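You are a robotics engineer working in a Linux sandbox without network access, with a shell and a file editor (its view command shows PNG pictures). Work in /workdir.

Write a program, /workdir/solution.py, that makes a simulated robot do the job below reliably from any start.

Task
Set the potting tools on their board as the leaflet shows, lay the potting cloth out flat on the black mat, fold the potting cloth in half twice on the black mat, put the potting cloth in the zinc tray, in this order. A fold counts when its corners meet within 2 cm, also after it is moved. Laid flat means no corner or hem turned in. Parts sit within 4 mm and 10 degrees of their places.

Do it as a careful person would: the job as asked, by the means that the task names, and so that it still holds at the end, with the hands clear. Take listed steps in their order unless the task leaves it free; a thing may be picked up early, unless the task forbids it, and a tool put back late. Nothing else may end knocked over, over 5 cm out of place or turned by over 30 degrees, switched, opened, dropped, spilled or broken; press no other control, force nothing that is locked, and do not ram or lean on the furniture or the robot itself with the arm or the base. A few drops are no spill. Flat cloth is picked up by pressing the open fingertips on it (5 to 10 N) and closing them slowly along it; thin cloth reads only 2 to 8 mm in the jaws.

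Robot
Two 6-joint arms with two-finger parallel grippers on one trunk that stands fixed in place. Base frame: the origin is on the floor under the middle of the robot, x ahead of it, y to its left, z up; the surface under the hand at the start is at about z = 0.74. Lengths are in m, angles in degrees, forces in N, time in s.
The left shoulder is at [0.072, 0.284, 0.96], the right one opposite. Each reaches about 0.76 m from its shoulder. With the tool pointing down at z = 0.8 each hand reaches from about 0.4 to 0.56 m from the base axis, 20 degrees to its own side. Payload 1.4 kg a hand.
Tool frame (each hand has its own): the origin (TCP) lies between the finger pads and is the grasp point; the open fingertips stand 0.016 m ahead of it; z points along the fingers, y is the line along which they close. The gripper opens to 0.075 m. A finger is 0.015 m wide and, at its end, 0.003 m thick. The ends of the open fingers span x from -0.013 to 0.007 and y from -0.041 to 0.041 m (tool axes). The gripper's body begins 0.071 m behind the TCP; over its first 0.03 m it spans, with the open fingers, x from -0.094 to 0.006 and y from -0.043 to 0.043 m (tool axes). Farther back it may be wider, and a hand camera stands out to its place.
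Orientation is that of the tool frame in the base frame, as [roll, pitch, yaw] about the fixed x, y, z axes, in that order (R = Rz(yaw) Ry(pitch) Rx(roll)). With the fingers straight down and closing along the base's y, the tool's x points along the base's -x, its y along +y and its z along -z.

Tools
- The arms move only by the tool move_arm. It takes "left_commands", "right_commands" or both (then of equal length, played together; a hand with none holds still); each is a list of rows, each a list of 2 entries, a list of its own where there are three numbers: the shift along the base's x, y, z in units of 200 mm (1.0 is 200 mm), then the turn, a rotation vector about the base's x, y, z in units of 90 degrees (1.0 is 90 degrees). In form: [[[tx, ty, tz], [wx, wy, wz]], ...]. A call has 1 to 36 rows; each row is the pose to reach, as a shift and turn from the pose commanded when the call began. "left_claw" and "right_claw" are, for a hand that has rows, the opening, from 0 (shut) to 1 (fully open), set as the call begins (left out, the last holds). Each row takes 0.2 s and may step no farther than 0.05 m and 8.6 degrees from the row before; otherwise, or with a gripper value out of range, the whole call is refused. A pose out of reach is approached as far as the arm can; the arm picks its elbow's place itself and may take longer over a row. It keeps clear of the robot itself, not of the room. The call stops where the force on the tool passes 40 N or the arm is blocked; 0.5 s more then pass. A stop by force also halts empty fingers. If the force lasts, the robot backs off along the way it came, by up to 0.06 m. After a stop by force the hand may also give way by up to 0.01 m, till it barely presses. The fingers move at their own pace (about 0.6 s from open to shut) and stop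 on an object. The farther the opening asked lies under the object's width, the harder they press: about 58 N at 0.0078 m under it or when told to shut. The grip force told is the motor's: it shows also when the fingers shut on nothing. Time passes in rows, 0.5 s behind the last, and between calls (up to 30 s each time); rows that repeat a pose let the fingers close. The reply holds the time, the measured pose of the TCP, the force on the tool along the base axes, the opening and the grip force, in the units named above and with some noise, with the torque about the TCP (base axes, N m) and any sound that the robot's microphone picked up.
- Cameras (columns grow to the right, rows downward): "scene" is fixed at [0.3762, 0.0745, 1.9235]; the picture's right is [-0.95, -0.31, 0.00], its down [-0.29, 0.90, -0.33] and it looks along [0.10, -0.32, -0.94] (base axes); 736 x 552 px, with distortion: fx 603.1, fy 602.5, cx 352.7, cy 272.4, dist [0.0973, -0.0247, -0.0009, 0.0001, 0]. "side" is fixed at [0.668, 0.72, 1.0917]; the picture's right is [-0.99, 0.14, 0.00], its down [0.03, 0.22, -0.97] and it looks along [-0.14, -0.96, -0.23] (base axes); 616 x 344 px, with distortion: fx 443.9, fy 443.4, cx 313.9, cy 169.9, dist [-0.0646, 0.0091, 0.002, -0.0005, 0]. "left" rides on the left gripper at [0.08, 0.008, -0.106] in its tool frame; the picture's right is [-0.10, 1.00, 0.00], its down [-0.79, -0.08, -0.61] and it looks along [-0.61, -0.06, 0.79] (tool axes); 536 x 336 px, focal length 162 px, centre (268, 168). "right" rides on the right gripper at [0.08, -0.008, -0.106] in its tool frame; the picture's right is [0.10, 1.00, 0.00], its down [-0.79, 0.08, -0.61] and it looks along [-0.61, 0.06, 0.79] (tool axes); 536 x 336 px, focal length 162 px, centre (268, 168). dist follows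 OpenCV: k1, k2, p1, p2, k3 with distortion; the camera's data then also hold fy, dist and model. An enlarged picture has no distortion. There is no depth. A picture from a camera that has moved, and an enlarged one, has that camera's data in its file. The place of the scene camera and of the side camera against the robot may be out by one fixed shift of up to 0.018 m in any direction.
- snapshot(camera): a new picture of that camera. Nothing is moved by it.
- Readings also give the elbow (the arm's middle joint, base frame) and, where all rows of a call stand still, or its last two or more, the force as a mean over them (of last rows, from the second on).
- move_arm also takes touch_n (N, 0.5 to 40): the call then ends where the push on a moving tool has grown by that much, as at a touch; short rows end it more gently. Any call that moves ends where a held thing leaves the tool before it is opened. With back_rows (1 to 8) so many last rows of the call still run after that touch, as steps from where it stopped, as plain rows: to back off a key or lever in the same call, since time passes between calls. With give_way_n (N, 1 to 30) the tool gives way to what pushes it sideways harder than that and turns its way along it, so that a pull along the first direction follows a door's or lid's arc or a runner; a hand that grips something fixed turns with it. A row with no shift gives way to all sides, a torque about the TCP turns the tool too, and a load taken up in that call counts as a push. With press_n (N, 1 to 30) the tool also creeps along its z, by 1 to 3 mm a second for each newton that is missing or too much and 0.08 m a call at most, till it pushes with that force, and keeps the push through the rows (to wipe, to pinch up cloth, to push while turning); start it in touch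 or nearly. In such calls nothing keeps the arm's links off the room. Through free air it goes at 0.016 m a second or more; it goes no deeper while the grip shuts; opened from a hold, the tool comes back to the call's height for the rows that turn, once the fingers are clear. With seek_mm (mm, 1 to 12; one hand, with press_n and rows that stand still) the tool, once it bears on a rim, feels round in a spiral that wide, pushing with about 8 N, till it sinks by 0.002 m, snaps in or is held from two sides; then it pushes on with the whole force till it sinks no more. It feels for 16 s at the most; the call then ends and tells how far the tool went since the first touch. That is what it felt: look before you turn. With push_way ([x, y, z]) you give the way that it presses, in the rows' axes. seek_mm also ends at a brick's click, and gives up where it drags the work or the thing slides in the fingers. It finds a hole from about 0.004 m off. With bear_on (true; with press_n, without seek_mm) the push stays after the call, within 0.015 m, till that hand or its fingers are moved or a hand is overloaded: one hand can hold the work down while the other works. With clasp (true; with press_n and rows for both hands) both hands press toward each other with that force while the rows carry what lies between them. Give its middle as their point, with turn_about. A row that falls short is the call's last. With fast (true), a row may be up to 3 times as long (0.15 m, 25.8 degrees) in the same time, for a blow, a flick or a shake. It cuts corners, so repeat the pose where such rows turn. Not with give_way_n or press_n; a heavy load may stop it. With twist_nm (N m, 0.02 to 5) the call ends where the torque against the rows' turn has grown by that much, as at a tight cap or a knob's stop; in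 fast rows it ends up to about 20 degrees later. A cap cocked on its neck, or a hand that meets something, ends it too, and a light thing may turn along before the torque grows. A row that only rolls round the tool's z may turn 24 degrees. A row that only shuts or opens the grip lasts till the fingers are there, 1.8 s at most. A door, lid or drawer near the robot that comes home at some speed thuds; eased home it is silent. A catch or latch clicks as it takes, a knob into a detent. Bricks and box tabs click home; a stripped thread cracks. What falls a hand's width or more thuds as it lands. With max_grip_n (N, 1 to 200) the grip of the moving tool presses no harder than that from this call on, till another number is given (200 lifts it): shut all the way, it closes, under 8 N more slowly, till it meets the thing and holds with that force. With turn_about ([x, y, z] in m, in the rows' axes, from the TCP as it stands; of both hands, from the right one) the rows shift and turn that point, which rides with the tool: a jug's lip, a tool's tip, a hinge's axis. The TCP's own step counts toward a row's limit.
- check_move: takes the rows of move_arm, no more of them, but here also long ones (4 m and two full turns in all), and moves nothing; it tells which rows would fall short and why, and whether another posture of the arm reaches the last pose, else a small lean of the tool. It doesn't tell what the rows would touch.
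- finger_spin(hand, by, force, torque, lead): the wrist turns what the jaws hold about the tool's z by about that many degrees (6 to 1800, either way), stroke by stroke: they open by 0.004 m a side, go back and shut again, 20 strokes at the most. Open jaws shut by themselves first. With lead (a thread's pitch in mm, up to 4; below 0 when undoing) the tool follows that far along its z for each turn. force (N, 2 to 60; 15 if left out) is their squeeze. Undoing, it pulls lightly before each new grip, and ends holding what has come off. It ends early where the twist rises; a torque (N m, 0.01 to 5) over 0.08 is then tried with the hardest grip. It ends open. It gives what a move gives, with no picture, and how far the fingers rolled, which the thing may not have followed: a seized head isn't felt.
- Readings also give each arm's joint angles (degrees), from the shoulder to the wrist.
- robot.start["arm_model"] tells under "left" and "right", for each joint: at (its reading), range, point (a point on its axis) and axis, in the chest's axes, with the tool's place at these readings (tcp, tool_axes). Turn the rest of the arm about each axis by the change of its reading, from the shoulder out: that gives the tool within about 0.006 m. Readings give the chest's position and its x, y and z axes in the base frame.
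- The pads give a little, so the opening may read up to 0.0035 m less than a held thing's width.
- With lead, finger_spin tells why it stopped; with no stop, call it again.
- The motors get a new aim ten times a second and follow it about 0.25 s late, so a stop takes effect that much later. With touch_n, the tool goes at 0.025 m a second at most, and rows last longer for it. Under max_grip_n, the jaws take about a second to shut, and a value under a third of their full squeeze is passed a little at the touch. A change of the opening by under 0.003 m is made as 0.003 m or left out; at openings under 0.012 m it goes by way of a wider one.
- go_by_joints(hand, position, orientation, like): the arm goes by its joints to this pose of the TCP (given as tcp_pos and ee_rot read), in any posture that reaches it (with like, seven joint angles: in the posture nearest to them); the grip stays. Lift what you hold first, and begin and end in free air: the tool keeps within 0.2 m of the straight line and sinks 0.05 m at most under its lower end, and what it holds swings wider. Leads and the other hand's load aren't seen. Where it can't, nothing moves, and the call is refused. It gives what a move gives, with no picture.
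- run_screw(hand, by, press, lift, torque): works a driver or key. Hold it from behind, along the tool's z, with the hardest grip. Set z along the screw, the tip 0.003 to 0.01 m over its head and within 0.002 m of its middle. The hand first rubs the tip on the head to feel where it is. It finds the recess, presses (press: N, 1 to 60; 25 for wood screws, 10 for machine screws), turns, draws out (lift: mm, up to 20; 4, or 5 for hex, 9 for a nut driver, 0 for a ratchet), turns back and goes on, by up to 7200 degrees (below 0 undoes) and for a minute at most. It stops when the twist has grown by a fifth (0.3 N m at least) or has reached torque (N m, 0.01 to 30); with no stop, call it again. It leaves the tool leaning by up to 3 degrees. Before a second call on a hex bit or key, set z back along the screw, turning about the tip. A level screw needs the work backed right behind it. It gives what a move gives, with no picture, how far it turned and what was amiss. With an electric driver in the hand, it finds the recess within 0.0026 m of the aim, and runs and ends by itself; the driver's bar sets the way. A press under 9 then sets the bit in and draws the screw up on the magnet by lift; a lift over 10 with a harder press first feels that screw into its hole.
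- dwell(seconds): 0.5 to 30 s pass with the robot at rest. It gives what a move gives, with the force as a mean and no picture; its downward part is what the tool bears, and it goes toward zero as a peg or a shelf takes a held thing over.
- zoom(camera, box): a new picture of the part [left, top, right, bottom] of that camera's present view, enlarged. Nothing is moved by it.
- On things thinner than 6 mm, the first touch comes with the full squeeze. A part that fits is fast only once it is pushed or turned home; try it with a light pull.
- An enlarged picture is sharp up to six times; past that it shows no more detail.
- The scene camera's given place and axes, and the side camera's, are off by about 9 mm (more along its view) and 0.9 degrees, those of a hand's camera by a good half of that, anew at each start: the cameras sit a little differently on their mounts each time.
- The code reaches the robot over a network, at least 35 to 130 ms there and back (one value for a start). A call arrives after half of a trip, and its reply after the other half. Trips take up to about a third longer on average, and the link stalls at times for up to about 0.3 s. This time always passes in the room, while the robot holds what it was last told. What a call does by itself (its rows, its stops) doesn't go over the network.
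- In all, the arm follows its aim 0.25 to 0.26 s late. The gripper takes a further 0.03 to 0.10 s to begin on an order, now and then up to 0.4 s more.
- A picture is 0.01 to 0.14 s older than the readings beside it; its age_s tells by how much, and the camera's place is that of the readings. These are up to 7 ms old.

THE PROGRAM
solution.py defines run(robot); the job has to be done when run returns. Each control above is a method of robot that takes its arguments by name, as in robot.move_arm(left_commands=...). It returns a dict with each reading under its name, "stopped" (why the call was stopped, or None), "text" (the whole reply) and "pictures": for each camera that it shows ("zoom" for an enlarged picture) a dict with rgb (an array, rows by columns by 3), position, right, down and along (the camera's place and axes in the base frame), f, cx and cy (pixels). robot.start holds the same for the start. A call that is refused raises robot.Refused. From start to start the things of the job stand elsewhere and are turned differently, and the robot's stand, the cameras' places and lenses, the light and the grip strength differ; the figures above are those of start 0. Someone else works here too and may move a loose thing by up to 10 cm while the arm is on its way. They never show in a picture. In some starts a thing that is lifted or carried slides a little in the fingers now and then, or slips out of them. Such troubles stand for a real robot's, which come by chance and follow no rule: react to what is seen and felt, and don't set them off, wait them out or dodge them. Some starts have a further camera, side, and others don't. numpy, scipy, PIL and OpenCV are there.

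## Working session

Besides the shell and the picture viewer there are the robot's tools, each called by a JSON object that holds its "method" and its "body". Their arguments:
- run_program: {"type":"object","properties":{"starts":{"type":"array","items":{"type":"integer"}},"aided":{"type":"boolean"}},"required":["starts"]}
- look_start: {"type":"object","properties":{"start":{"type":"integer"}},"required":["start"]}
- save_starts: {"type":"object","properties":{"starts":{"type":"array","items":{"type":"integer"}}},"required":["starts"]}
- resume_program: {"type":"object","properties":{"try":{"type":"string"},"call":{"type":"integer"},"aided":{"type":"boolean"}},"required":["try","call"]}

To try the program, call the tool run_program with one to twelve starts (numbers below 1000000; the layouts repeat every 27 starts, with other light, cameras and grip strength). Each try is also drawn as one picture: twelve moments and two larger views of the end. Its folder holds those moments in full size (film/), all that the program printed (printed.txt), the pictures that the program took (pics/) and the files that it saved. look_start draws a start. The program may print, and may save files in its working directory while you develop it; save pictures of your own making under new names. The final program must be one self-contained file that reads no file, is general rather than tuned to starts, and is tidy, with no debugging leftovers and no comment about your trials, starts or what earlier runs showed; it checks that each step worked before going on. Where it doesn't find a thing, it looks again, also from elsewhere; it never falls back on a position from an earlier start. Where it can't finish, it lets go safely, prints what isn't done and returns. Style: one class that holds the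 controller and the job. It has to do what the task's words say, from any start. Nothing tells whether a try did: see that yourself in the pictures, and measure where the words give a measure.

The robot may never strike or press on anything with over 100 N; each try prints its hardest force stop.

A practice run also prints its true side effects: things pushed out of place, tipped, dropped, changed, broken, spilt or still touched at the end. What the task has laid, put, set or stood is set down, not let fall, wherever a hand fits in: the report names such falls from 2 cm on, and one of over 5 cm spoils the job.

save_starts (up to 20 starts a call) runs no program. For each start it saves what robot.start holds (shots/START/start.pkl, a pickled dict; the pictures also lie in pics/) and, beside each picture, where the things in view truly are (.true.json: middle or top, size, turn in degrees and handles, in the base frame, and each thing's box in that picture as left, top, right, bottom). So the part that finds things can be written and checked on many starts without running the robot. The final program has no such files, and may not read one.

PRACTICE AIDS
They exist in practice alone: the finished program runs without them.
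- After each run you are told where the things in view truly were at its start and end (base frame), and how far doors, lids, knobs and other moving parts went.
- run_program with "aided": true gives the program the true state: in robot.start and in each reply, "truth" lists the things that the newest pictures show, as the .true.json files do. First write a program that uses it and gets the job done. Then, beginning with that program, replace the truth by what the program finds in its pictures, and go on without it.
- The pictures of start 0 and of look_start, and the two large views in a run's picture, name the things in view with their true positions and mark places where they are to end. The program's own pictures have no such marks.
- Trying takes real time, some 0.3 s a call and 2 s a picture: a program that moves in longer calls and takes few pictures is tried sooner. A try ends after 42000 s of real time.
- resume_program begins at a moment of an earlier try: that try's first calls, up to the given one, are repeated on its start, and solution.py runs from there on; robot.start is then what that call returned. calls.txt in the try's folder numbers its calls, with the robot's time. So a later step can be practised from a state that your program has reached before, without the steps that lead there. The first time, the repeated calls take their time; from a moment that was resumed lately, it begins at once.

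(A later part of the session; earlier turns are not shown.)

View /workdir/tmp/m.png

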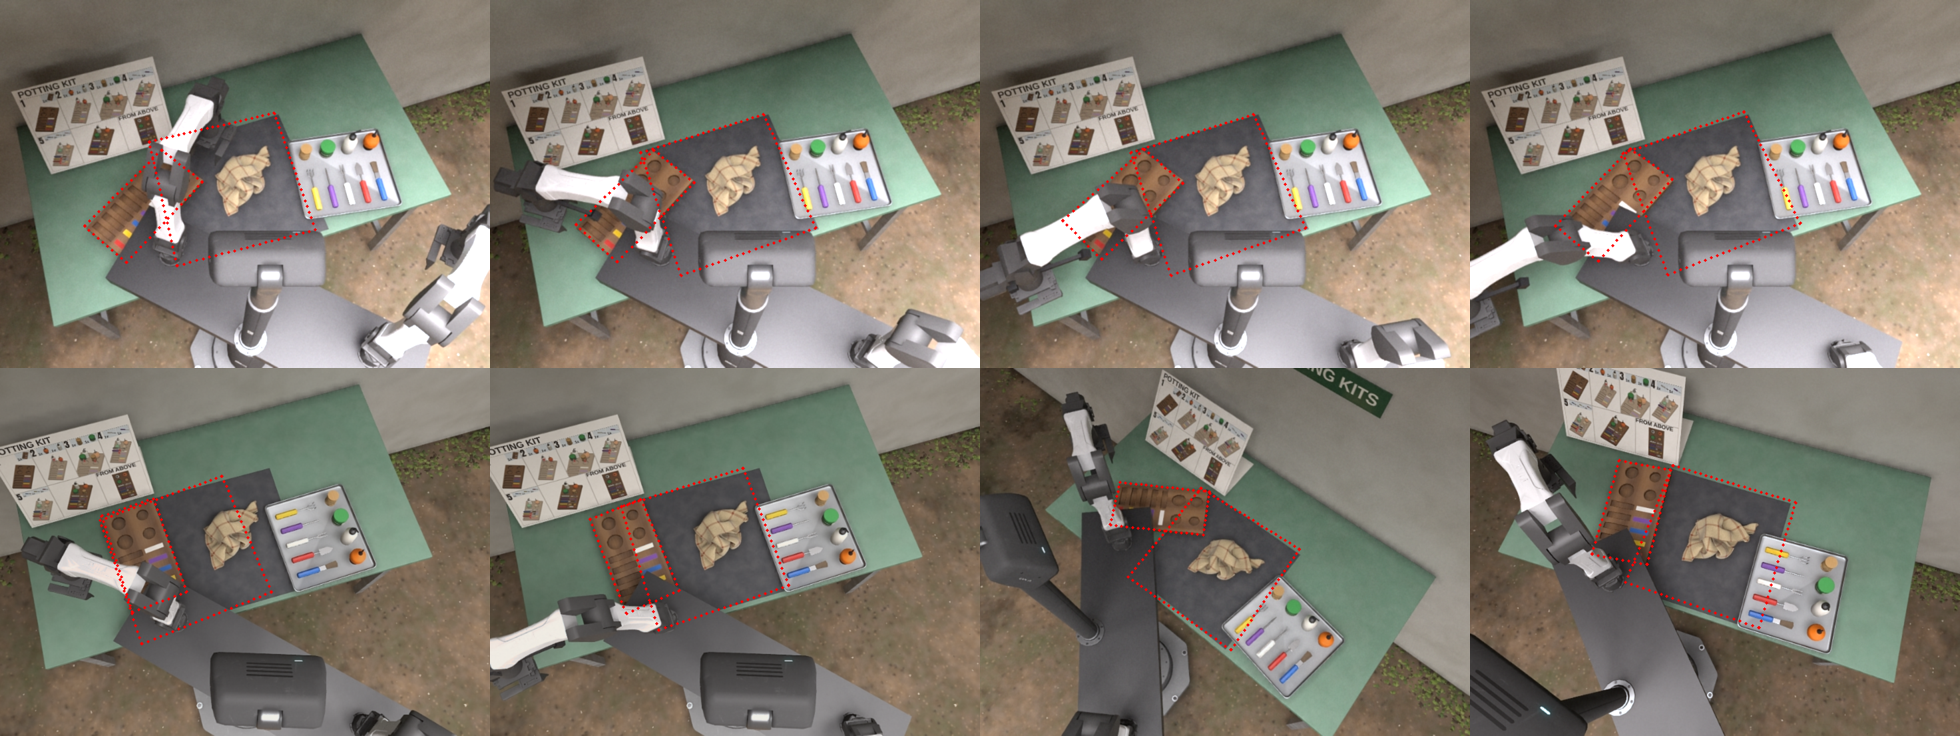

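```bash
cd /workdir && grep -n "def cover" -A10 src/*.py | cut -d- -f3- ; grep -n "PLATFORM =\|PARKINGS\b.*=\|PARKED =\|MAST\|POST" src/*.py | cut -c1-220; cat > t146.py <<'E'
exec(open('dev.py').read())
seen={}
for f in glob.glob('runs/*/pics/000_scene.json')+glob.glob('shots/*/pics/*scene.json'):
    s=int(f.split('/')[1].split('start')[-1]);seen[s]=f
for s in sorted(seen,key=lambda s:(s%27,s)):
    d=json.load(open(seen[s]));print(s%27,s,np.round(d['position'],2).tolist(),end=' | ')
E
python t146.py | fold -w 4000 | head -c 3500; python - <<'E'
from PIL import Image
W=Image.new('RGB',(1472,1104))
for i,s in enumerate((170,141,143,168)):
    W.paste(Image.open('/workdir/runs/089_start%d/pics/005_scene.png'%s),(i%2*736,i//2*552))
W.save('/workdir/tmp/m.png')
E
```

```text
src/c_body.py:92:def cover(cam, mask):
    """Blanks every colour where the mask is set."""
    cam.covered = mask > 0
    cam.tones[cam.covered] = (5.0, 5.0, 0.0)
    cam.maps = {}
    return cam


def shown(cam, points):
    """The share of these points that lie in a picture and are not covered there."""
    pixels = project(cam, points[None])
src/c_body.py:5:PLATFORM = (np.array([0.04, 0.0, 0.83]), np.array([0.12, 0.43, 0.032]))
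src/c_body.py:6:PARKED = np.radians([-100, -5, 105, 70, 90, 0])
src/c_body.py:7:PARKINGS = PARKED + np.radians([[-back, lean, -lean, 0, 0, 0] for back, lean in ((0, 0), (20, 0), (42, 0), (42, 30))])
0 0 [0.38, 0.07, 1.92] | 0 27 [0.35, 0.02, 1.94] | 0 54 [0.43, 0.1, 1.91] | 0 81 [0.61, -0.18, 1.96] | 0 108 [0.4, 0.07, 1.93] | 0 135 [0.57, -0.38, 1.97] | 0 162 [0.37, 0.05, 1.93] | 1 1 [0.05, -0.03, 2.28] | 1 28 [0.11, -0.01, 1.93] | 1 55 [0.13, -0.13, 1.92] | 1 109 [0.51, 0.19, 1.96] | 2 2 [0.11, 0.29, 1.93] | 2 29 [0.13, 0.34, 1.93] | 2 56 [0.12, 0.23, 1.94] | 2 110 [0.34, -0.06, 1.96] | 3 3 [0.07, 0.3, 1.89] | 3 30 [0.14, 0.2, 1.92] | 3 57 [0.49, 0.24, 2.29] | 3 111 [0.07, 0.08, 1.9] | 4 4 [0.16, -0.13, 1.86] | 4 31 [0.18, 0.2, 1.88] | 4 58 [0.29, 0.03, 1.92] | 4 112 [0.26, 0.09, 1.92] | 4 139 [0.25, 0.09, 1.91] | 5 5 [-0.0, 0.22, 2.25] | 5 32 [0.3, -0.21, 1.94] | 5 59 [0.11, 0.03, 1.93] | 5 113 [0.62, -0.05, 1.94] | 6 6 [0.1, -0.08, 2.29] | 6 33 [0.33, -0.13, 1.91] | 6 60 [-0.04, 0.1, 2.29] | 6 87 [0.29, 0.33, 1.98] | 6 114 [0.36, -0.16, 1.9] | 6 141 [-0.06, 0.06, 2.29] | 6 168 [0.21, -0.05, 1.94] | 7 7 [0.18, -0.14, 1.95] | 7 34 [-0.05, -0.21, 2.23] | 7 115 [0.16, -0.23, 1.92] | 8 8 [0.25, -0.32, 2.26] | 8 35 [0.25, -0.13, 1.96] | 8 62 [-0.1, 0.23, 1.91] | 8 143 [0.32, -0.36, 2.25] | 8 170 [-0.2, -0.02, 2.24] | 9 9 [0.7, 0.12, 2.0] | 9 36 [0.2, 0.37, 1.98] | 9 63 [0.17, 0.32, 1.98] | 9 117 [0.05, 0.48, 2.28] | 10 10 [0.43, -0.01, 1.99] | 10 37 [0.05, 0.05, 1.94] | 10 118 [-0.04, 0.16, 1.91] | 11 11 [0.02, 0.0, 2.29] | 11 38 [0.14, 0.29, 1.94] | 11 119 [0.12, 0.26, 1.94] | 12 12 [0.19, 0.13, 1.93] | 12 39 [0.19, 0.08, 1.94] | 12 66 [0.11, 0.02, 1.92] | 12 120 [0.17, -0.01, 1.93] | 13 13 [0.15, -0.05, 1.96] | 13 40 [0.19, 0.27, 1.94] | 13 94 [0.09, -0.18, 1.92] | 14 14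 [0.37, -0.1, 1.96] | 14 41 [0.24, -0.0, 1.94] | 14 68 [0.24, 0.05, 1.93] | 14 122 [0.37, -0.26, 1.95] | 15 15 [0.07, -0.12, 1.91] | 15 42 [0.43, 0.29, 1.98] | 15 150 [0.17, -0.11, 1.94] | 16 16 [0.45, -0.21, 1.98] | 16 43 [0.44, 0.07, 1.97] | 17 17 [0.15, -0.12, 1.93] | 17 44 [0.49, 0.09, 1.95] | 17 98 [0.12, -0.2, 1.92] | 17 152 [0.55, -0.09, 1.97] | 18 18 [0.47, -0.32, 1.9] | 18 45 [0.71, -0.2, 2.26] | 19 19 [0.15, -0.21, 1.89] | 19 46 [0.06, -0.04, 2.26] | 19 100 [0.15, 0.19, 1.9] | 20 20 [0.0, -0.37, 2.18] | 20 47 [-0.04, -0.23, 2.2] | 20 155 [0.11, -0.25, 1.87] | 21 21 [0.13, 0.03, 1.95] | 21 48 [0.12, 0.0, 1.94] | 22 22 [0.19, 0.11, 1.88] | 22 49 [0.13, -0.14, 1.86] | 22 157 [0.21, 0.14, 1.89] | 23 23 [0.13, -0.04, 1.96] | 23 50 [0.01, 0.26, 1.91] | 24 24 [0.41, 0.18, 1.99] | 24 51 [0.48, 0.14, 1.99] | 25 25 [0.54, 0.23, 2.01] | 25 52 [0.05, 0.18, 1.95] | 25 79 [-0.0, 0.5, 2.28] | 25 106 [0.71, 0.18, 1.97] | 25 160 [0.05, 0.34, 1.95] | 26 26 [0.19, -0.11, 1.96] | 26 53 [0.36, -0.07, 1.98] | 
```

View /workdir/tmp/m.png

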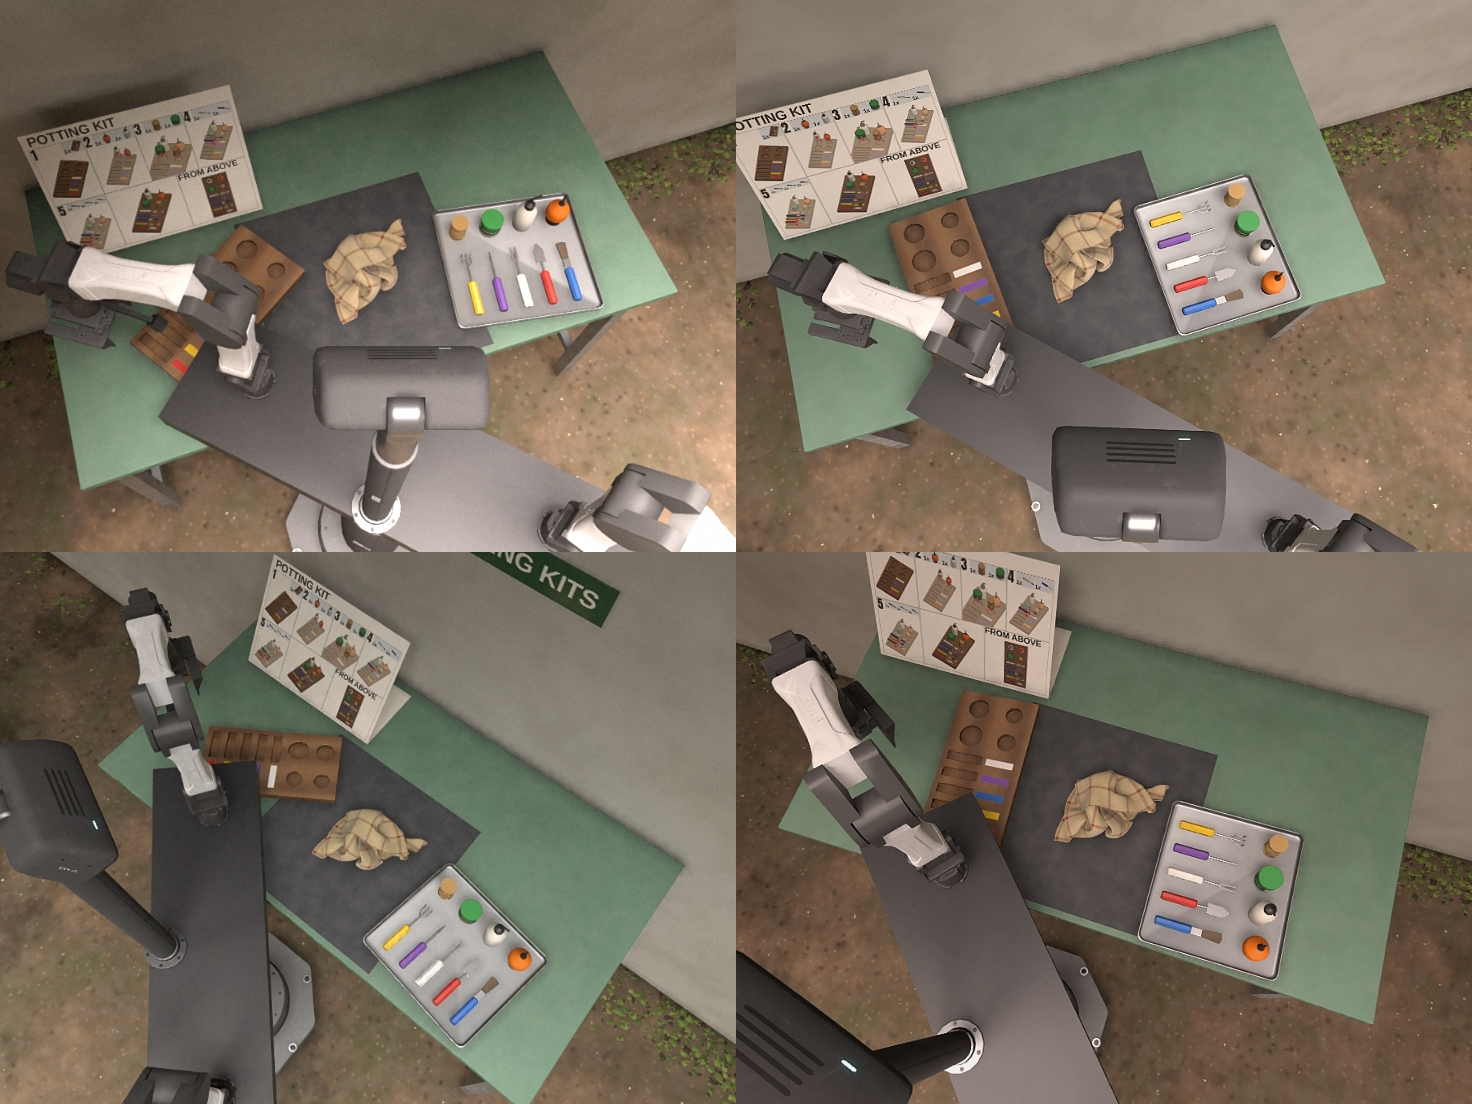

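```bash
cd /workdir && python - <<'E'
from ed import *
f='src/b_vision.py'
between(f,'MAT_PATTERN = [','BOARD_PATTERN = [','''MAT_PATTERN = [(np.vstack([box_outline((0, 0), MAT_HALF + side * margin, 0.03)[0] for margin in (0.007, 0.02)]), colour, weight)
               for side, colour, weight in ((-1, "mat", 1.0), (-1, "table", -2.0), (1, "table", 1.5), (1, "mat", -1.5))]
''')
E
grep -n "MAT_PATTERN = " -A4 src/b_vision.py; cat ed.py; sed -n 1,91p src/c_body.py | grep -n "def paint_hull" -A10
```

```text
218:MAT_PATTERN = [(np.vstack([box_outline((0, 0), MAT_HALF + side * margin, 0.03)[0] for margin in (0.007, 0.02)]), colour, weight)
219-               for side, colour, weight in ((-1, "mat", 1.0), (-1, "table", -2.0), (1, "table", 1.5), (1, "mat", -1.5))]
220-BOARD_PATTERN = [(box_grid((TAG_X, y), (0.024, 0), 0.016), colour, 0.16) for colour, y in TAGS.items()] + [
221-    (box_outline((0, 0), BOARD_HALF - 0.008, 0.03)[0], "wood", 0.6),
222-    (box_outline((0, 0), BOARD_HALF + 0.014, 0.03)[0], "table+mat", 0.5)]
def sub(f,a,b,n=1):
    s=open('/workdir/'+f).read();assert s.count(a)>=1 and (n==0 or s.count(a)==n),(f,s.count(a),a[:60]);open('/workdir/'+f,'w').write(s.replace(a,b))
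def between(f,a,b,new):
    s=open('/workdir/'+f).read();i=s.index(a);k=len(s) if b is None else s.index(b,i);open('/workdir/'+f,'w').write(s[:i]+new+s[k:])
77:def paint_hull(mask, cam, points):
78-    """Paints the convex hull of the points that lie in front of the camera."""
79-    points = points[(points - cam.T[:3, 3]) @ cam.T[:3, 2] > 0.008]
80-    if len(points) > 2:
81-        pixels = np.clip(project(cam, points), -4000, 4000)
82-        cv2.fillConvexPoly(mask, cv2.convexHull(np.round(pixels).astype(np.int32)), 1)
83-
84-
85-def hand_blocks(gap):
86-    """Convex pieces that hold a gripper with this opening, as corner points in its tool frame."""
87-    fingers = [np.array([[x, s * (gap / 2 + y), z] for z, xs, thick in ((TIP, (-0.013, 0.007), 0.003), (-0.075, (-0.1, 0.007), 0.03))
```

```bash
cd /workdir && python - <<'E'
from ed import *
f='src/b_vision.py'
between(f,'MAT_PATTERN = [','BOARD_PATTERN = [','''MAT_PATTERN = [(box_grid((0, 0), MAT_HALF - 0.01, 0.035), "mat", 2.0)] + [
    (np.vstack([box_outline((0, 0), MAT_HALF + side * margin, 0.03)[0] for margin in (0.007, 0.02)]), colour, weight)
    for side, colour, weight in ((-1, "mat", 1.0), (-1, "table", -2.0), (1, "table", 1.5), (1, "mat", -1.5))]
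''')
sub(f,"np.radians(np.arange(0, 90, 7.5))), 0.03, 0.13)","np.radians(np.arange(0, 90, 7.5))), 0.03, 0.13, 20)")
f='src/g_arms.py'
between(f,'    def survey(self, least):','    def sight_landmarks','''    def survey(self, cam, least):
        """Finds mat, board and tray in a scene picture and fits the camera's pose to them; tells whether this share of their edges showed."""
        mat, board, hidden = find_mat(cam)[0], find_board(cam)[0], cam.covered.astype(np.uint8)
        if board is None:
            return False
        overlaid = hidden.copy()
        for T, half in ((board, BOARD_HALF), (find_tray(cam)[0], TRAY_HALF)):
            paint_hull(overlaid, cam, apply(T, box_corners([0, 0, 0], [*half + 0.005, 0.01])))

        def views(v):
            c, b = moved_camera(cam, nudged(cam.T, v)), slid(board, v[9:])
            return [(c, slid(mat, v[6:9]), MAT_EDGES, overlaid), (c, b, lambda: board_edges(c, b), hidden)]

        fit = fit_outlines(views, [0.015] * 3 + [0.012] * 3 + [0.02, 0.02, 0.05] * 2, (8, 5, 3, 2))
        log('survey %.2f %d' % (fit.share, fit.good))  # DEV
        if fit.share > least:
            self.scene_pose, self.mat, self.board = nudged(cam.T, fit.v), slid(mat, fit.v[6:9]), slid(board, fit.v[9:])
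            self.tray = find_tray(moved_camera(cam, self.scene_pose))[0]
        return self.tray is not None

''')
E
cat > t147.py <<'E'
exec(open('mock.py').read());VERB=False
seen={}
for f in sorted(glob.glob('runs/0[5-9]*/pics/00[3-6]_scene.png'))[::-1]: seen.setdefault(int(f.split('/')[1].split('start')[-1]),f)
L=[];log=lambda *a:L.append(a[0])
sel=[int(a) for a in sys.argv[1:]]
for s in sorted(seen,key=lambda s:(s%27,s)):
    if sel and s%27 not in sel: continue
    j,t=mock_job(s%27);M,B,Tr=j.mat,j.board,j.tray;j.tray=None;f=seen[s]
    c=load(f);develop(c,colour_gain(load(os.path.dirname(f)+'/000_scene.png').rgb));cover(c,j.robot_mask(c,'scene'));t0=time.time()
    j.survey(c,0);e=lambda A,A0:np.round(((inverse(j.mat)@A)[:2,3]@j.mat[:2,:2].T-(A0-M)[:2,3])*1e3).astype(int).tolist()
    dy=(heading(j.mat[:,0])-heading(M[:,0])+math.pi/4)%(math.pi/2)-math.pi/4;R=turn(-dy*UP)[:2,:2]
    print(s%27,s,L[-1][7:],np.round((R@(j.board-j.mat)[:2,3]-(B-M)[:2,3])*1e3).astype(int).tolist(),'%.0f'%np.degrees(wrap(heading(j.board[:,0])-heading(B[:,0])-dy)),'t',np.round(norm(R@(j.tray-j.mat)[:2,3]-(Tr-M)[:2,3])*1e3).astype(int),end=' | ',flush=True)
E
(python t147.py 0 1 2 3 4 5 6 > tmp/a.txt & python t147.py $(seq 7 26) > tmp/b.txt; wait); cat tmp/a.txt tmp/b.txt
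```

```text
0 54 0.99 626 [-1, 1] 0 t 2 | 0 81 0.88 589 [1, 0] 0 t 1 | 0 108 0.99 623 [0, 1] 0 t 6 | 0 135 0.96 653 [0, 0] 0 t 5 | 0 162 0.99 612 [0, 0] 0 t 6 | 1 55 0.99 585 [1, 2] 0 t 1 | 1 109 0.76 510 [0, 0] 0 t 3 | 2 110 0.87 517 [-1, 2] -0 t 2 | 3 57 0.98 467 [0, 0] 0 t 5 | 3 111 0.97 562 [0, 1] -0 t 1 | 4 58 0.98 542 [0, 1] 0 t 4 | 4 112 0.98 540 [0, 1] 0 t 3 | 4 139 0.98 541 [0, 1] 0 t 2 | 5 59 0.98 595 [1, 0] -0 t 3 | 5 113 0.96 562 [-1, 1] -0 t 6 | 6 60 0.87 383 [1, -1] 1 t 6 | 6 87 0.88 390 [1, 0] 0 t 3 | 6 114 0.92 396 [-1, 1] 1 t 4 | 6 141 0.91 225 [0, 0] 1 t 5 | 6 168 0.85 383 [1, -1] 1 t 3 | 7 115 0.98 611 [1, 0] 0 t 6 | 8 62 0.97 207 [1, 0] 0 t 4 | 8 143 0.95 249 [-1, 1] 1 t 4 | 8 170 0.71 178 [2, -1] 1 t 9 | 9 63 0.98 578 [1, 0] -0 t 3 | 9 117 0.98 622 [1, 0] -0 t 6 | 10 118 0.98 519 [-20, -10] 1 t 17 | 11 119 0.98 632 [0, 1] -0 t 5 | 12 66 0.98 565 [1, 0] 0 t 4 | 12 120 0.98 565 [0, 0] 0 t 8 | 13 94 0.99 574 [0, 1] 0 t 1 | 14 68 0.97 577 [0, 0] -0 t 4 | 14 122 0.97 659 [0, 1] -0 t 2 | 15 150 0.98 570 [0, 0] 0 t 5 | 17 17 0.98 641 [1, 1] -0 t 4 | 17 98 0.98 637 [1, 1] 0 t 2 | 17 152 0.98 591 [-1, 1] -0 t 7 | 18 18 0.97 587 [0, 1] -0 t 5 | 19 100 0.98 554 [0, 0] 0 t 3 | 20 155 0.99 499 [1, 1] 0 t 7 | 21 21 0.98 581 [1, 1] 0 t 4 | 22 157 0.97 529 [1, 1] -0 t 2 | 24 24 0.85 516 [0, 1] -0 t 1 | 25 79 0.98 625 [0, 0] -0 t 3 | 25 106 0.94 612 [-1, 0] -0 t 6 | 25 160 0.97 537 [0, 0] -0 t 5 | 
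```

```bash
cd /workdir && python - <<'E'
from ed import *
sub('src/r_job.py','(0.7, 0.55, 0.45, 0.3, 0.3)','(0.75, 0.7, 0.6, 0.4, 0.4)')
sub('src/r_job.py','if self.survey(least):','if self.survey(self.picture("scene"), least):')
E
grep -n "spade" runs/089_start135/dev.txt | head -3 | cut -c1-150; tail -62 runs/089_start135/dev.txt | grep -v "board share\|tray moved" | cut -c1-170
```

```text
11:   seek red spade 0.82 True err [-6 -2  0] -0 tilt 0
163:MOVE red spade right relay cost 4.6 lean 16 h 0.802 to [ 0.47 -0.16] t 716 
167:===== red spade False TRUE [  35.6 -842.4  -15.8] 71 tilt 45
   seek red spade 0.82 True err [-6 -3  6] -0 tilt 45
   stay white fork 0.51 [-1.  3. -0.] 0 err [ 1 -4  2] -0 tilt 7
MOVE red spade right relay cost 4.0 lean 16 h 0.802 to [ 0.41 -0.13] t 867 
   look right 0.85 0.75 [-5.4 -8.2  3.8] err [-11 -11   9] -1 tilt 45
   look right 0.90 0.78 [ 2.3 -0.7  2.6] err [ -9 -12  12] 0 tilt 45
   roll 1 [ 34. 104.  35.  43.] err [-11 -11   9] -1 tilt 45
   floor -1.5 of 12.0 [-1.9, 6.9, 4.3]
   grip right 0.0 [[-0.4, 0.5, 0.1], [0.4, 0.1, -0.1]]
===== red spade False TRUE [  39.2 -843.1  -15.8] 71 tilt 45
   stay purple dibber 0.52 [-2.  1. -0.] 0 err [ 1 -5  1] -0 tilt 0
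   stay blue brush 0.55 [ 1. -0. -0.] 0 err [ 3 -5  1] -1 tilt 0
   stay red spade 0.86 [ 6.  7. -0.] 1 err [-6 -3  5] -0 tilt 45
   seek red spade 0.86 True err [-6 -3  5] -0 tilt 45
   stay white fork 0.47 [-1.  3. -0.] 0 err [ 1 -4  2] -0 tilt 7
MOVE red spade right relay cost 4.1 lean 16 h 0.802 to [ 0.41 -0.13] t 891 
   look right 0.88 0.76 [-2.7 -7.5  3.6] err [ -9 -10   9] -1 tilt 45
   look right 0.90 0.82 [-0.  -0.6  2.7] err [ -9 -11  12] 0 tilt 45
   roll 1 [ 31. 104.  36.  43.] err [ -9 -10   9] -1 tilt 45
   floor -1.7 of 12.0 [-0.6, 2.0, 5.4]
   grip right 0.0 [[-11.7, 9.9, -17.7], [-1.6, -1.4, 0.6]]
===== red spade False TRUE [  42.2 -845.1  -15.8] 71 tilt 45
   stay purple dibber 0.48 [-2.  2. -0.] 0 err [ 1 -5  1] 0 tilt 0
   stay blue brush 0.57 [ 1. -0. -0.] 0 err [ 2 -5  1] -1 tilt 0
   stay red spade 0.85 [5. 5. 0.] 0 err [-5 -2  6] -0 tilt 45
   seek red spade 0.86 True err [-5 -2  5] -0 tilt 45
   stay white fork 0.51 [-1.  4. -0.] 0 err [ 2 -3  2] -1 tilt 7
MOVE red spade right relay cost 4.1 lean 16 h 0.802 to [ 0.41 -0.13] t 918 
   look right 0.91 0.85 [-3.6 -7.3  4.1] err [ -9 -10  10] -1 tilt 45
   look right 0.92 0.82 [ 0.6 -1.1  2.5] err [ -8 -11  12] 0 tilt 45
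   roll 1 [ 30. 106.  35.  43.] err [ -9 -10  10] -1 tilt 45
   floor -1.2 of 12.0 [0.7, -0.5, 6.4]
   grip right 0.0 [[-9.5, 10.5, -17.4], [-1.6, -1.0, 0.2]]
===== red spade False TRUE [  43.5 -845.6  -15.8] 71 tilt 45
   stay purple dibber 0.50 [-2.  2. -0.] 0 err [ 1 -5  1] -0 tilt 0
   stay blue brush 0.56 [ 1. -0. -0.] 0 err [ 2 -5  1] -1 tilt 0
   stay red spade 0.84 [ 4.  6. -0.] 1 err [-5 -3  5] -0 tilt 45
   seek red spade 0.84 True err [-5 -3  5] -0 tilt 45
   stay white fork 0.47 [-1.  4. -0.] 0 err [ 1 -3  2] -1 tilt 7
MOVE red spade right relay cost 4.5 lean 24 h 0.802 to [ 0.5  -0.22] t 944 
   look right 0.94 0.88 [-4.8 -7.8  4.3] err [-10 -11  10] -1 tilt 45
   look right 0.90 0.78 [ 1.4 -1.   2.2] err [ -9 -12  12] 0 tilt 45
   roll 1 [ 33. 100.  34.  44.] err [-10 -11  10] -1 tilt 45
   floor -0.7 of 12.0 [-1.3, 5.9, 2.5]
   grip right 0.0151 [[-4.6, 5.7, -3.3], [-0.7, -0.6, 0.5]]
   [stop] 659 stopped in row 4 (right hand): the held thing left the tool; the comma
   LOST 0.0
===== red spade False TRUE [  47.2 -847.   -15.8] 73 tilt 45
   stay purple dibber 0.52 [1. 0. 0.] 0 err [ 4 -6  1] -0 tilt 0
   stay blue brush 0.54 [ 1. -0. -0.] 0 err [ 2 -5  1] -1 tilt 0
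   stay white fork 0.49 [-2.  3. -0.] 0 err [ 1 -4  2] -0 tilt 7
   shove left [  86. -107.    0.] cost 0.7 lean 24 share 0.80 184
   haul left [  94. -117.    0.] miss 6.0 [ 0.1  0.  -0.8 -3.8  0.4  0.6] [-5.6, 1.5, 0.8]
UNDONE ['setting the tools on their board', 'laying out and folding the cloth and putting it in the tray']
END ['[-2.4  1.2 -0.8] 4 tilt 0', '[-1.6 -0.1 -0.8] 9 tilt 0', '[-0.3  0.4 -0.8] 2 tilt 0', '[ 1.   0.5 -0.3] 2 tilt 0', '[-0.8  1.3 -0.8] -0 tilt 0', '[-0.8  0.6 -0.8] -
real {'go_by_joints': 7, 'move_arm': 767, 'snapshot': 39, 'zoom': 67} cpu 48
```

```bash
cd /workdir && sed -n 1,290p src/k_items.py
```

```text
    # ------------------------------------------------------------ finding the potting tools

    def floor_under(self, points):
        inside = [distance_to(solid(T, (*half, 1.0)), points) < 0 for T, half in ((self.board, BOARD_HALF), (self.tray, TRAY_HALF))]
        return np.select(inside, [BOARD_Z, TRAY_Z], MAT_Z - 0.001)

    def hidden_by_items(self, cam, board):
        mask = cam.covered.astype(np.uint8)
        for item in KIT:
            for part in item.parts if item.name in self.poses else ():
                paint_hull(mask, cam, apply(board @ item.seat if item.name in self.seated else self.poses[item.name], part.points))
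        return cv2.dilate(mask, np.ones((5, 5), np.uint8))

    def fit_board(self, cam, board, spread=(1e-5, 1e-5, 0.03, 0.01, 0.01, 1e-5), reaches=(6, 3, 2), about=np.eye(4)):
        """Fits the board's pose to a picture; the spread is of its turn and shift about a place on it."""
        hidden = self.hidden_by_items(cam, board)

        def moved(v):
            return nudged(board @ about, v) @ inverse(about)

        fit = fit_outlines(lambda v: [(cam, moved(v), lambda: board_edges(cam, moved(v)), hidden)], spread, reaches, tolerance=1.3)
        fit.pose = moved(fit.v)
        return fit

    def track_furniture(self, cam, ours=False):
        """Follows the board and the tray in a scene picture; where someone else has put them is their place from then on."""
        before, fit = {"board": self.board, "tray": self.tray}, self.fit_board(cam, self.board)
        if ours or fit.share < 0.75:
            board = find_board(cam, [colour for colour in TAGS if any(name.startswith(colour) for name in self.seated)])[0]
            fit = fit if board is None else max(fit, self.fit_board(cam, board), key=lambda f: f.good * f.share)
        log('   board share %.2f' % fit.share, np.round((fit.pose - self.board)[:2, 3] * 1e3, 1))  # DEV
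        self.board = fit.pose
        self.poses.update({item.name: self.board @ item.seat for item in KIT if item.name in self.seated})
        self.tray = find_tray(cam, self.tray)[0]
        if norm(self.tray - before["tray"]) > 0.003: log('   tray moved', np.round((self.tray - before["tray"])[:2, 3] * 1e3, 1))  # DEV
        for name, T in before.items():
            shift = (getattr(self, name) - T)[:3, 3]
            self.homes[name] = shifted(self.homes.get(name, T), shift * (norm(shift) > 0.035 and not ours))
        self.choose_parking()

    def map_ground(self, cam):
        """Maps how far each place round the mat lies from anything but bare mat or table, and boxes the heaped cloth."""
        grid = box_grid(self.mat[:2, 3], (0.6, 0.6), 0.01, MAT_Z)
        pixels = project(cam, grid).reshape(121, 121, 2)
        on_mat = (distance_to(solid(self.mat, (*MAT_HALF + 0.01, 1.0)), grid) < 0).reshape(121, 121)
        bare = np.maximum(sample(likeness(cam, "mat+zinc"), pixels) * on_mat, sample(likeness(cam, "table"), pixels)) > 0.4
        free = [distance_to(s, grid + 0.008 * UP) > 0.004 for parts in self.item_solids().values() for s in parts]
        free += [self.floor_under(grid) < MAT_Z, apply(inverse(self.table_frame()), grid)[:, 0] < 0.27]
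        bare = ndimage.binary_closing(bare) & np.all(free, 0).reshape(121, 121)
        self.ground = NS(origin=grid[0, :2], room=ndimage.distance_transform_edt(bare) * 0.01)
        view, self.heap = self.look_at_cloth(), []
        if view is not None:
            middle, size, angle = cv2.minAreaRect(view.outline.astype(np.float32))
            self.heap = [solid(flat_pose(*middle, MAT_Z, math.radians(angle)), (*np.maximum(np.array(size) / 2 - inset, 0), height), 0.04)
                         for inset, height in ((0.04, 0.04), (0.07, 0.075))]

    def search_area(self, middle, camera):
        """An enlarged picture round a place, without the look-alikes on leaflet and tags, and the places in it."""
        places = box_grid(middle, (0.2, 0.2), 0.004)
        places[:, 2] = self.floor_under(places)
        cam = self.zoom_on(camera, box_corners([*middle, TABLE_Z + 0.06], [0.21, 0.21, 0.06]))
        mask, leaflet = cam.covered.astype(np.uint8), self.furniture()["leaflet"][0]
        paint_hull(mask, cam, apply(leaflet.T, box_corners([0, 0, 0], leaflet.half * [0.3, 0.9, 0.8])))
        for y in TAGS.values():
            paint_hull(mask, cam, apply(self.board, box_corners([TAG_X, y, 0], [*TAG_HALF + 0.002, 0])))
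        rim = np.min([distance_to(s, places) for s in self.furniture()["tray"]], 0)
        return cover(cam, mask), places[(np.abs(apply(inverse(self.table_frame()), places)[:, 0] - 0.1) < 0.35) & (rim > 0.013)]

    def locate(self, item, areas, camera="scene"):
        """Seeks an item where it last was, else all over the table; areas holds the pictures taken so far."""
        def area(middle):
            key = tuple(middle[:2].round(3))
            areas[key] = areas.get(key) or self.search_area(middle[:2], camera)
            return areas[key]

        seen = item.name in self.poses and stands(self.poses[item.name])
        known = self.poses.pop(item.name, pose(self.first_seen.get("squeeze bottle", self.tray)[:3, :3], self.tray[:3, 3]))
        first = {TRAY_Z: self.tray, BOARD_Z: self.board}.get(float(self.floor_under(known[:3, 3])), known)[:3, 3]
        best = seek_item(area(first)[0], item, box_grid(known[:2, 3], (0.008, 0.008), 0.004, known[2, 3] - item.rest), known) if seen else None
        if best and (best.quality < .6 or norm((best.pose - known)[:3, 3]) > .004): log('   stay', item.name, '%.2f' % best.quality, np.round((best.pose - known)[:3, 3] * 1e3), round(math.degrees(wrap(heading(best.pose[:, 0]) - heading(known[:, 0])))), dev_miss(self, item, best.pose))  # DEV
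        if best is None or best.quality < (0.3 if item.name in self.seated else 1.0 if item.name in self.handled else 0.47):
            tiles = apply(self.table_frame(), box_grid((0.1, 0), (0.15, 0.72), 0.33))
            pixels, size = self.pixels_of(camera, tiles)
            tiles = tiles[(np.abs(pixels / size - 0.5) < 0.65).all(1)]
            taken = [s for name, parts in self.item_solids().items() for s in parts if name in areas["found"] | self.seated]
            taken += [solid(P, (0, 0, 1), 0.02) for name, P in self.decoys if name == item.name]
            for middle in [first, *sorted(tiles, key=lambda p: norm(p - known[:3, 3]))]:
                cam, places = area(middle)
                places = places[np.min([distance_to(s, places) for s in taken] + [np.ones(len(places))], 0) > 0.006]
                best = better(best, seek_item(cam, item, places, known))
                if item.upright and item.name in self.handled:
                    best = better(best, seek_item(cam, item, places, known, toppled=True))
                log('   seek', item.name, best and '%.2f %s' % (best.quality, stands(best.pose)), dev_miss(self, item, best and best.pose)); dev_area(self, cam, item, places, best)  # DEV
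                if best and best.quality > 0.56:
                    break
            if best is None or best.quality < 0.42:
                self.decoys = [d for d in self.decoys if d[0] != item.name]
                return
        if item.upright and stands(best.pose) and item.name in self.first_seen:
            best.pose = flat_pose(*best.pose[:3, 3], heading(known[:, 0]))
        self.poses[item.name] = best.pose
        self.first_seen.setdefault(item.name, best.pose)
        areas["found"].add(item.name)

    def look_around(self, item):
        """Seeks an item that the scene camera does not show with the cameras of the hands."""
        for hand in self.lookouts():
            self.locate(item, {"found": set(self.poses)}, hand)
            if item.name in self.poses:
                break
        self.park()

    def review(self, items=KIT):
        """Looks over the whole table: board, tray, free ground, and which items are in their seats."""
        self.park()
        cam = self.picture("scene")
        self.track_furniture(cam)
        areas = {"found": set()}
        for item in sorted(items, key=lambda item: {"grey": 0, "pale": 2}.get(item.parts[0].colour, 1)):
            if item.name not in self.poses or shown(cam, apply(self.poses[item.name], item.parts[0].points)) > 0.7:
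                self.locate(item, areas)
            shift, twist = pose_change(self.board @ item.seat, self.poses.get(item.name, self.tray))
            if norm(shift) < (0.01 if item.name in self.seated else 0.003) and norm(twist) < 0.14 and item.name not in self.rolls:
                self.seated.add(item.name)
                self.poses[item.name] = self.board @ item.seat
            else:
                self.seated.discard(item.name)
        self.map_ground(cam)

    def look_at_item(self, hand, item, P):
        """An item's pose as a hand's camera sees it near where it is expected, or None; and the picture."""
        for reach, least in ((0.005, 0.34), (0.014, 0.24)):
            cam = self.zoom_on(hand, apply(P, item.bulk)[:, None] + box_corners([0, 0, 0], 3 * reach + 0.003))
            fit = spot_item(cam, item, P, [0.004, 0.004, 0.002 if item.upright and stands(P) else 9 * reach, reach, reach, 0.002])
            log('   look', hand, '%.2f %.2f' % (fit.quality, fit.share), np.round((fit.pose - P)[:3, 3] * 1e3, 1), dev_miss(self, item, fit.pose)); dev_pic(self, 'look', cam, item, fit.pose)  # DEV
            if fit.quality > (0.45 if item.parts[0].colour == "pale" else least):
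                return nudged(P, fit.v * [0, 0, 1, 1, 1, 1]), cam
        return None, cam

    def check_roll(self, hand, item, P, cam):
        """Notes by how many eighths the tool in a picture lies rolled over; in doubt the hand looks from both sides as well."""
        if item.upright or not item.blade.parts or item.name not in self.handled:
            return self.rolls.pop(item.name, None)
        scores, here = roll_scores(cam, item, P), self.where(hand)
        if self.rolls.pop(item.name, None) is not None or scores[1:7].max() > 0.97 * scores[0]:
            views = np.array([P @ rolled(angle) @ inverse(P) @ here for angle in (0.55, -0.55)])
            for T in views[self.pose_quality(hand, views, item.opening)[1] > 0.01]:
                self.follow({hand: [T]}, 0.03, still=3)
                seen, cam = self.look_at_item(hand, item, P)
                scores += 0.0 if seen is None else roll_scores(cam, item, seen)
                self.follow({hand: [here]}, 0.03, still=0)
            if scores.max() > 1.18 * scores[0]:
                self.rolls[item.name] = item.eighths[scores.argmax()]
            log('   roll', self.rolls.get(item.name), np.round(scores * 100), dev_miss(self, item, P))  # DEV
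        return None

    def look_in_hand(self, hand, item, grasp):
        """The tool's pose in the frame of the item that it holds, which may have slid in the fingers."""
        T = self.where(hand)
        P, closing = T @ inverse(grasp), unit(T[:3, 1] * [1, 1, 0])
        cam = develop(self.zoom_on(hand, apply(P, item.bulk)[:, None] + box_corners([0, 0, 0], 0.014)), self.gains[hand])
        axes = np.array([np.cross(closing, UP), closing, UP]).T
        near, far = (spot_item(cam, squashed(item, grasp[:3, 1], self.gap(hand)), P, [0.005, tilt, 0.008, slide, 0.0007, drop], axes)
                     for tilt, slide, drop in ((0.07, 0.003, 0.005), (0.25, 0.009, 0.009)))
        fit = far if far.quality > near.quality + 0.08 else near
        if fit is far: log('   wider %.2f %.2f' % (near.quality, far.quality))  # DEV
        log('   in hand %.2f %.2f' % (fit.quality, fit.share), np.round(pose_change(P, fit.pose) @ axes * [[1e3], [57.3]], 1).tolist(), dev_miss(self, item, fit.pose)); dev_pic(self, 'held', cam, item, fit.pose)  # DEV
        self.poses[item.name] = fit.pose if fit.quality > 0.36 else P
        return inverse(self.poses[item.name]) @ T

    def look_at_seat(self, hand, item):
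        """The pose of an item's seat as a hand's camera sees it, or None if the board is not where it was."""
        cam = self.picture(hand)
        fit = self.fit_board(cam, self.board, [0.008, 0.008, 0.015, 0.005, 0.005, 0.003], (10, 6, 3, 2), item.seat)
        log('   seat %.2f %d' % (fit.share, fit.good), np.round(fit.v * np.repeat([57.3, 1e3], 3), 1), 'sd', np.round(np.sqrt(np.diag(fit.covariance))[3:] * 1e3, 1)); dev_pic(self, 'board', cam, item, fit.pose)  # DEV
        return fit.pose @ item.seat if fit.share > 0.45 else None

    def check_seat(self, hand, item):
        """Counts an item as seated if a hand's camera shows it in its seat."""
        seat = self.look_at_seat(hand, item)
        if seat is None:
            return
        cam = self.zoom_on(hand, apply(seat, item.bulk)[:, None] + box_corners([0, 0, 0], 0.015))
        fit = spot_item(cam, item, seat, [0.02, 0.02, 0.002 if item.upright else 0.03, 0.004, 0.004, 0.0015])
        miss = pose_change(seat, fit.pose)
        log('   sits %.2f %.2f' % (fit.quality, fit.share), np.round(miss @ seat[:3, :3] * [[1e3], [57.3]], 1).tolist(), dev_seat(self, item)); dev_pic(self, 'sits', cam, item, fit.pose)  # DEV
        if item.upright and fit.quality > 0.36:
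            self.handled.discard(item.name)
        if fit.quality < 0.36 or norm(miss[0, :2]) > (0.0048 if item.upright else 0.0038) or miss[0, 2] > 0.004 or norm(miss[1]) > 0.12:
            return
        self.check_roll(hand, item, fit.pose, cam)
        if item.name not in self.rolls:
            self.seated.add(item.name)

    # ------------------------------------------------------------ planning a tool's way

    def eased(self, hand, T, most=0.42):
        """Tool poses that lean outward, about the TCP, as little as brings them well within reach."""
        out = T[:, :3, 3] - SHOULDER[hand]
        axes = np.cross(out, UP) / np.linalg.norm(out[:, :2], axis=1, keepdims=True)
        options = np.tile(T, (5, 1, 1, 1))
        for option, lean in zip(options, np.linspace(0, most, 5)):
            option[:, :3, :3] = Rotation.from_rotvec(lean * axes).as_matrix() @ T[:, :3, :3]
        ease = np.minimum(self.angles_for(hand, options)[1], 0.2) - 0.02 * np.arange(5)[:, None]
        return options[ease.argmax(0), np.arange(len(T))]

    def hover_over(self, hand, T):
        """Where a hand waits before it goes down to tool poses."""
        return self.eased(hand, (pose(p=0.05 * UP) @ T @ STAND_OFF).reshape(-1, 4, 4)).reshape(T.shape)

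    def access_cost(self, hand, item, places, grasps):
        """What it costs a hand to come to an item and to leave it, for item poses that stand on one level."""
        T, floor = places @ grasps, self.floor_under(places[0, :3, 3])
        lifted = self.eased(hand, pose(p=0.04 * UP) @ T, item.sway)
        stations = np.concatenate([T, T @ blend(np.eye(4), STAND_OFF, 0.5), T @ STAND_OFF, self.hover_over(hand, T), lifted])
        slack, room = self.pose_quality(hand, stations, item.opening, (item.name, "table", OTHER[hand], "board" * int(floor == BOARD_Z)))
        slack, room = slack.reshape(5, -1).min(0), room.reshape(5, -1).min(0)
        room = np.minimum(room, lowest(T, item.opening, 0.025) - floor - 0.004)
        reach = np.linalg.norm(T[:, :2, 3] - SHOULDER[hand][:2], axis=1)
        return ((1.5 if item.upright else 5) * (1 + T[:, 2, 2]) + 4 * np.maximum(reach - 0.5, 0) + 5 * np.maximum(0.25 - slack, 0)
                + 100 * np.maximum(0.02 - room, 0) + 50 * ((slack < 0.03) | (room < 0.001)))

    def best_places(self, hand, item, places, costs, grasps):
        """For each grasp, the least cost of access to one of an item's poses, with that pose's own cost; and that pose."""
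        cost = self.access_cost(hand, item, np.repeat(places, len(grasps), 0), np.tile(grasps, (len(places), 1, 1)))
        cost = cost.reshape(-1, len(grasps)) + costs[:, None]
        return cost.min(0), places[cost.argmin(0)]

    def best_tilts(self, hand, item, P, grasps, dislike=12):
        """For each grasp, the cost of access to an item's pose, and that pose rolled as suits the hand best."""
        return self.best_places(hand, item, P @ item.tilts, dislike * item.tilts[:, 2, 1] ** 2, grasps)

    def plan_lift(self, hand, item, A, B, grasp):
        """Tool poses that swing an item from over one pose to over another, round or over what stands between; and their cost."""
        out = np.array([A, B])[:, :2, 3] - SHOULDER[hand][:2]
        bearing, radius = np.arctan2(out[:, 1], out[:, 0]), np.linalg.norm(out, axis=1)
        spin = np.diff(bearing + wrap(np.array([heading((P @ grasp)[:, 1]) for P in (A, B)]) - math.pi / 2 - bearing))[0]
        s = np.pad(np.linspace(0, 1, 2 + int(max(norm(out[1] - out[0]) / 0.035, abs(spin) / 0.2))), 3, "edge")
        turns = np.array([pose(turn(spin * x * UP)) @ blend(A, pose(turn(-spin * UP)) @ B, x) for x in s])

        def tools(steps, detours):
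            P, at = turns[steps], np.interp(s[steps], (0, 1), bearing)
            xy = SHOULDER[hand][:2] + ((np.interp(s[steps], (0, 1), radius) + detours[:, 0]) * [np.cos(at), np.sin(at)]).T
            P[:, :3, 3] = lift_to(xy, LIFT_Z + item.rest + detours[:, 1])
            return self.eased(hand, P @ grasp, item.sway), np.linalg.norm(xy[:, None] - SHOULDER[hand][:2] - out, axis=2).min(1)

        for detours in (DETOURS[:1], DETOURS):
            T, from_end = tools(np.repeat(np.arange(len(s)), len(detours)), np.tile(detours, (len(s), 1)))
            slack, room = self.pose_quality(hand, T, item.width, (item.name, OTHER[hand]), balls_at(apply(inverse(grasp), item.bulk), 0.002))
            wanted = np.minimum(0.004 + 0.3 * from_end, 0.018)
            costs = (np.maximum(0.15 - slack, 0) + 60 * np.maximum(wanted - room, 0) + 50 * (room < 0.4 * wanted)).reshape(len(s), -1)
            if costs.sum() < 0.1:
                break
        route, cost = cheapest_route(costs + np.maximum(detours[:, 1], -30 * detours[:, 1]), detours)
        chosen = ndimage.gaussian_filter1d(detours[route], 0.6, axis=0)
        chosen[[0, -1]] = detours[route][[0, -1]]
        moves = np.r_[True, (np.abs(np.diff(np.column_stack([s, chosen]), axis=0)) > 1e-3).any(1)]
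        return list(tools(np.nonzero(moves)[0], chosen[moves])[0]), cost

    def relay_places(self, item, tip):
        """Poses at which an item, so tipped, can be set down on free ground, and their costs."""
        spots = lift_to(self.ground.origin + 0.01 * np.argwhere(self.ground.room[::3, ::3] > 0.035) * 3, MAT_Z + item.rest)
        spots = spots[np.max([np.linalg.norm(spots - SHOULDER[h], axis=1) for h in HANDS], 0) < 0.72]
        S = level_poses(spots, np.radians(np.arange(0, 360, 20)))
        room = map_value(self.ground, self.ground.room, placed(S @ tip, item.bulk[::3])).min(1, initial=1)
        return S[room > 0.015], 25 * np.maximum(0.06 - room[room > 0.015], 0)

    def easiest_grasps(self, hand, S, grasps, ends, costs):
        """For each of the poses, which grasp looks easiest between there and its end pose, and a rough cost of that."""
        best = np.argsort(costs)[:14]
        T = S[:, None] @ grasps[best]
        q, slack = self.angles_for(hand, T)
        slack = np.minimum(slack, self.angles_for(hand, pose(p=0.08 * UP) @ T)[1])
        swing = np.abs(q - self.angles_for(hand, ends[best] @ grasps[best])[0]) @ [0.5, 0.3, 0.3, 0.1, 0.3, 0.15]
        cost = costs[best] + swing + 5 * np.maximum(0.25 - slack, 0) + 50 * (slack < 0.03)
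        return best[cost.argmin(1)], cost.min(1)

    def plan_move(self, item, holder=None, grasp=None, relay_cost=2.0, turning=False):
        """The best next move of an item: into its seat, or to a place from where it can be brought there; or None.

        An item that has toppled or rolled over is set down so turned that it comes to rest nearer to the right way up;
        where no hand can raise it as it lies, it is first only turned."""
        P, seat, roll = self.poses[item.name], self.board @ item.seat, np.sign(self.rolls.get(item.name, 0))
        righting = shifted(rolled(-0.66 * roll), 0.002 * UP) if roll else np.eye(4) if stands(P) else NEARLY_RAISED
        righting = pose(TOPPLED, (item.width / 2 - item.rest) * UP) if turning else righting
        grasps = grasp[None] if holder else item.grasps if stands(P) else item.turning if turning else item.raising
        takes = {h: self.best_tilts(h, item, P, grasps) for h in HANDS} if holder is None else {holder: (np.zeros(1), P[None])}
        S, ground = self.relay_places(item, righting)
        usual = next(other for other in KIT if other.name == item.name)
```

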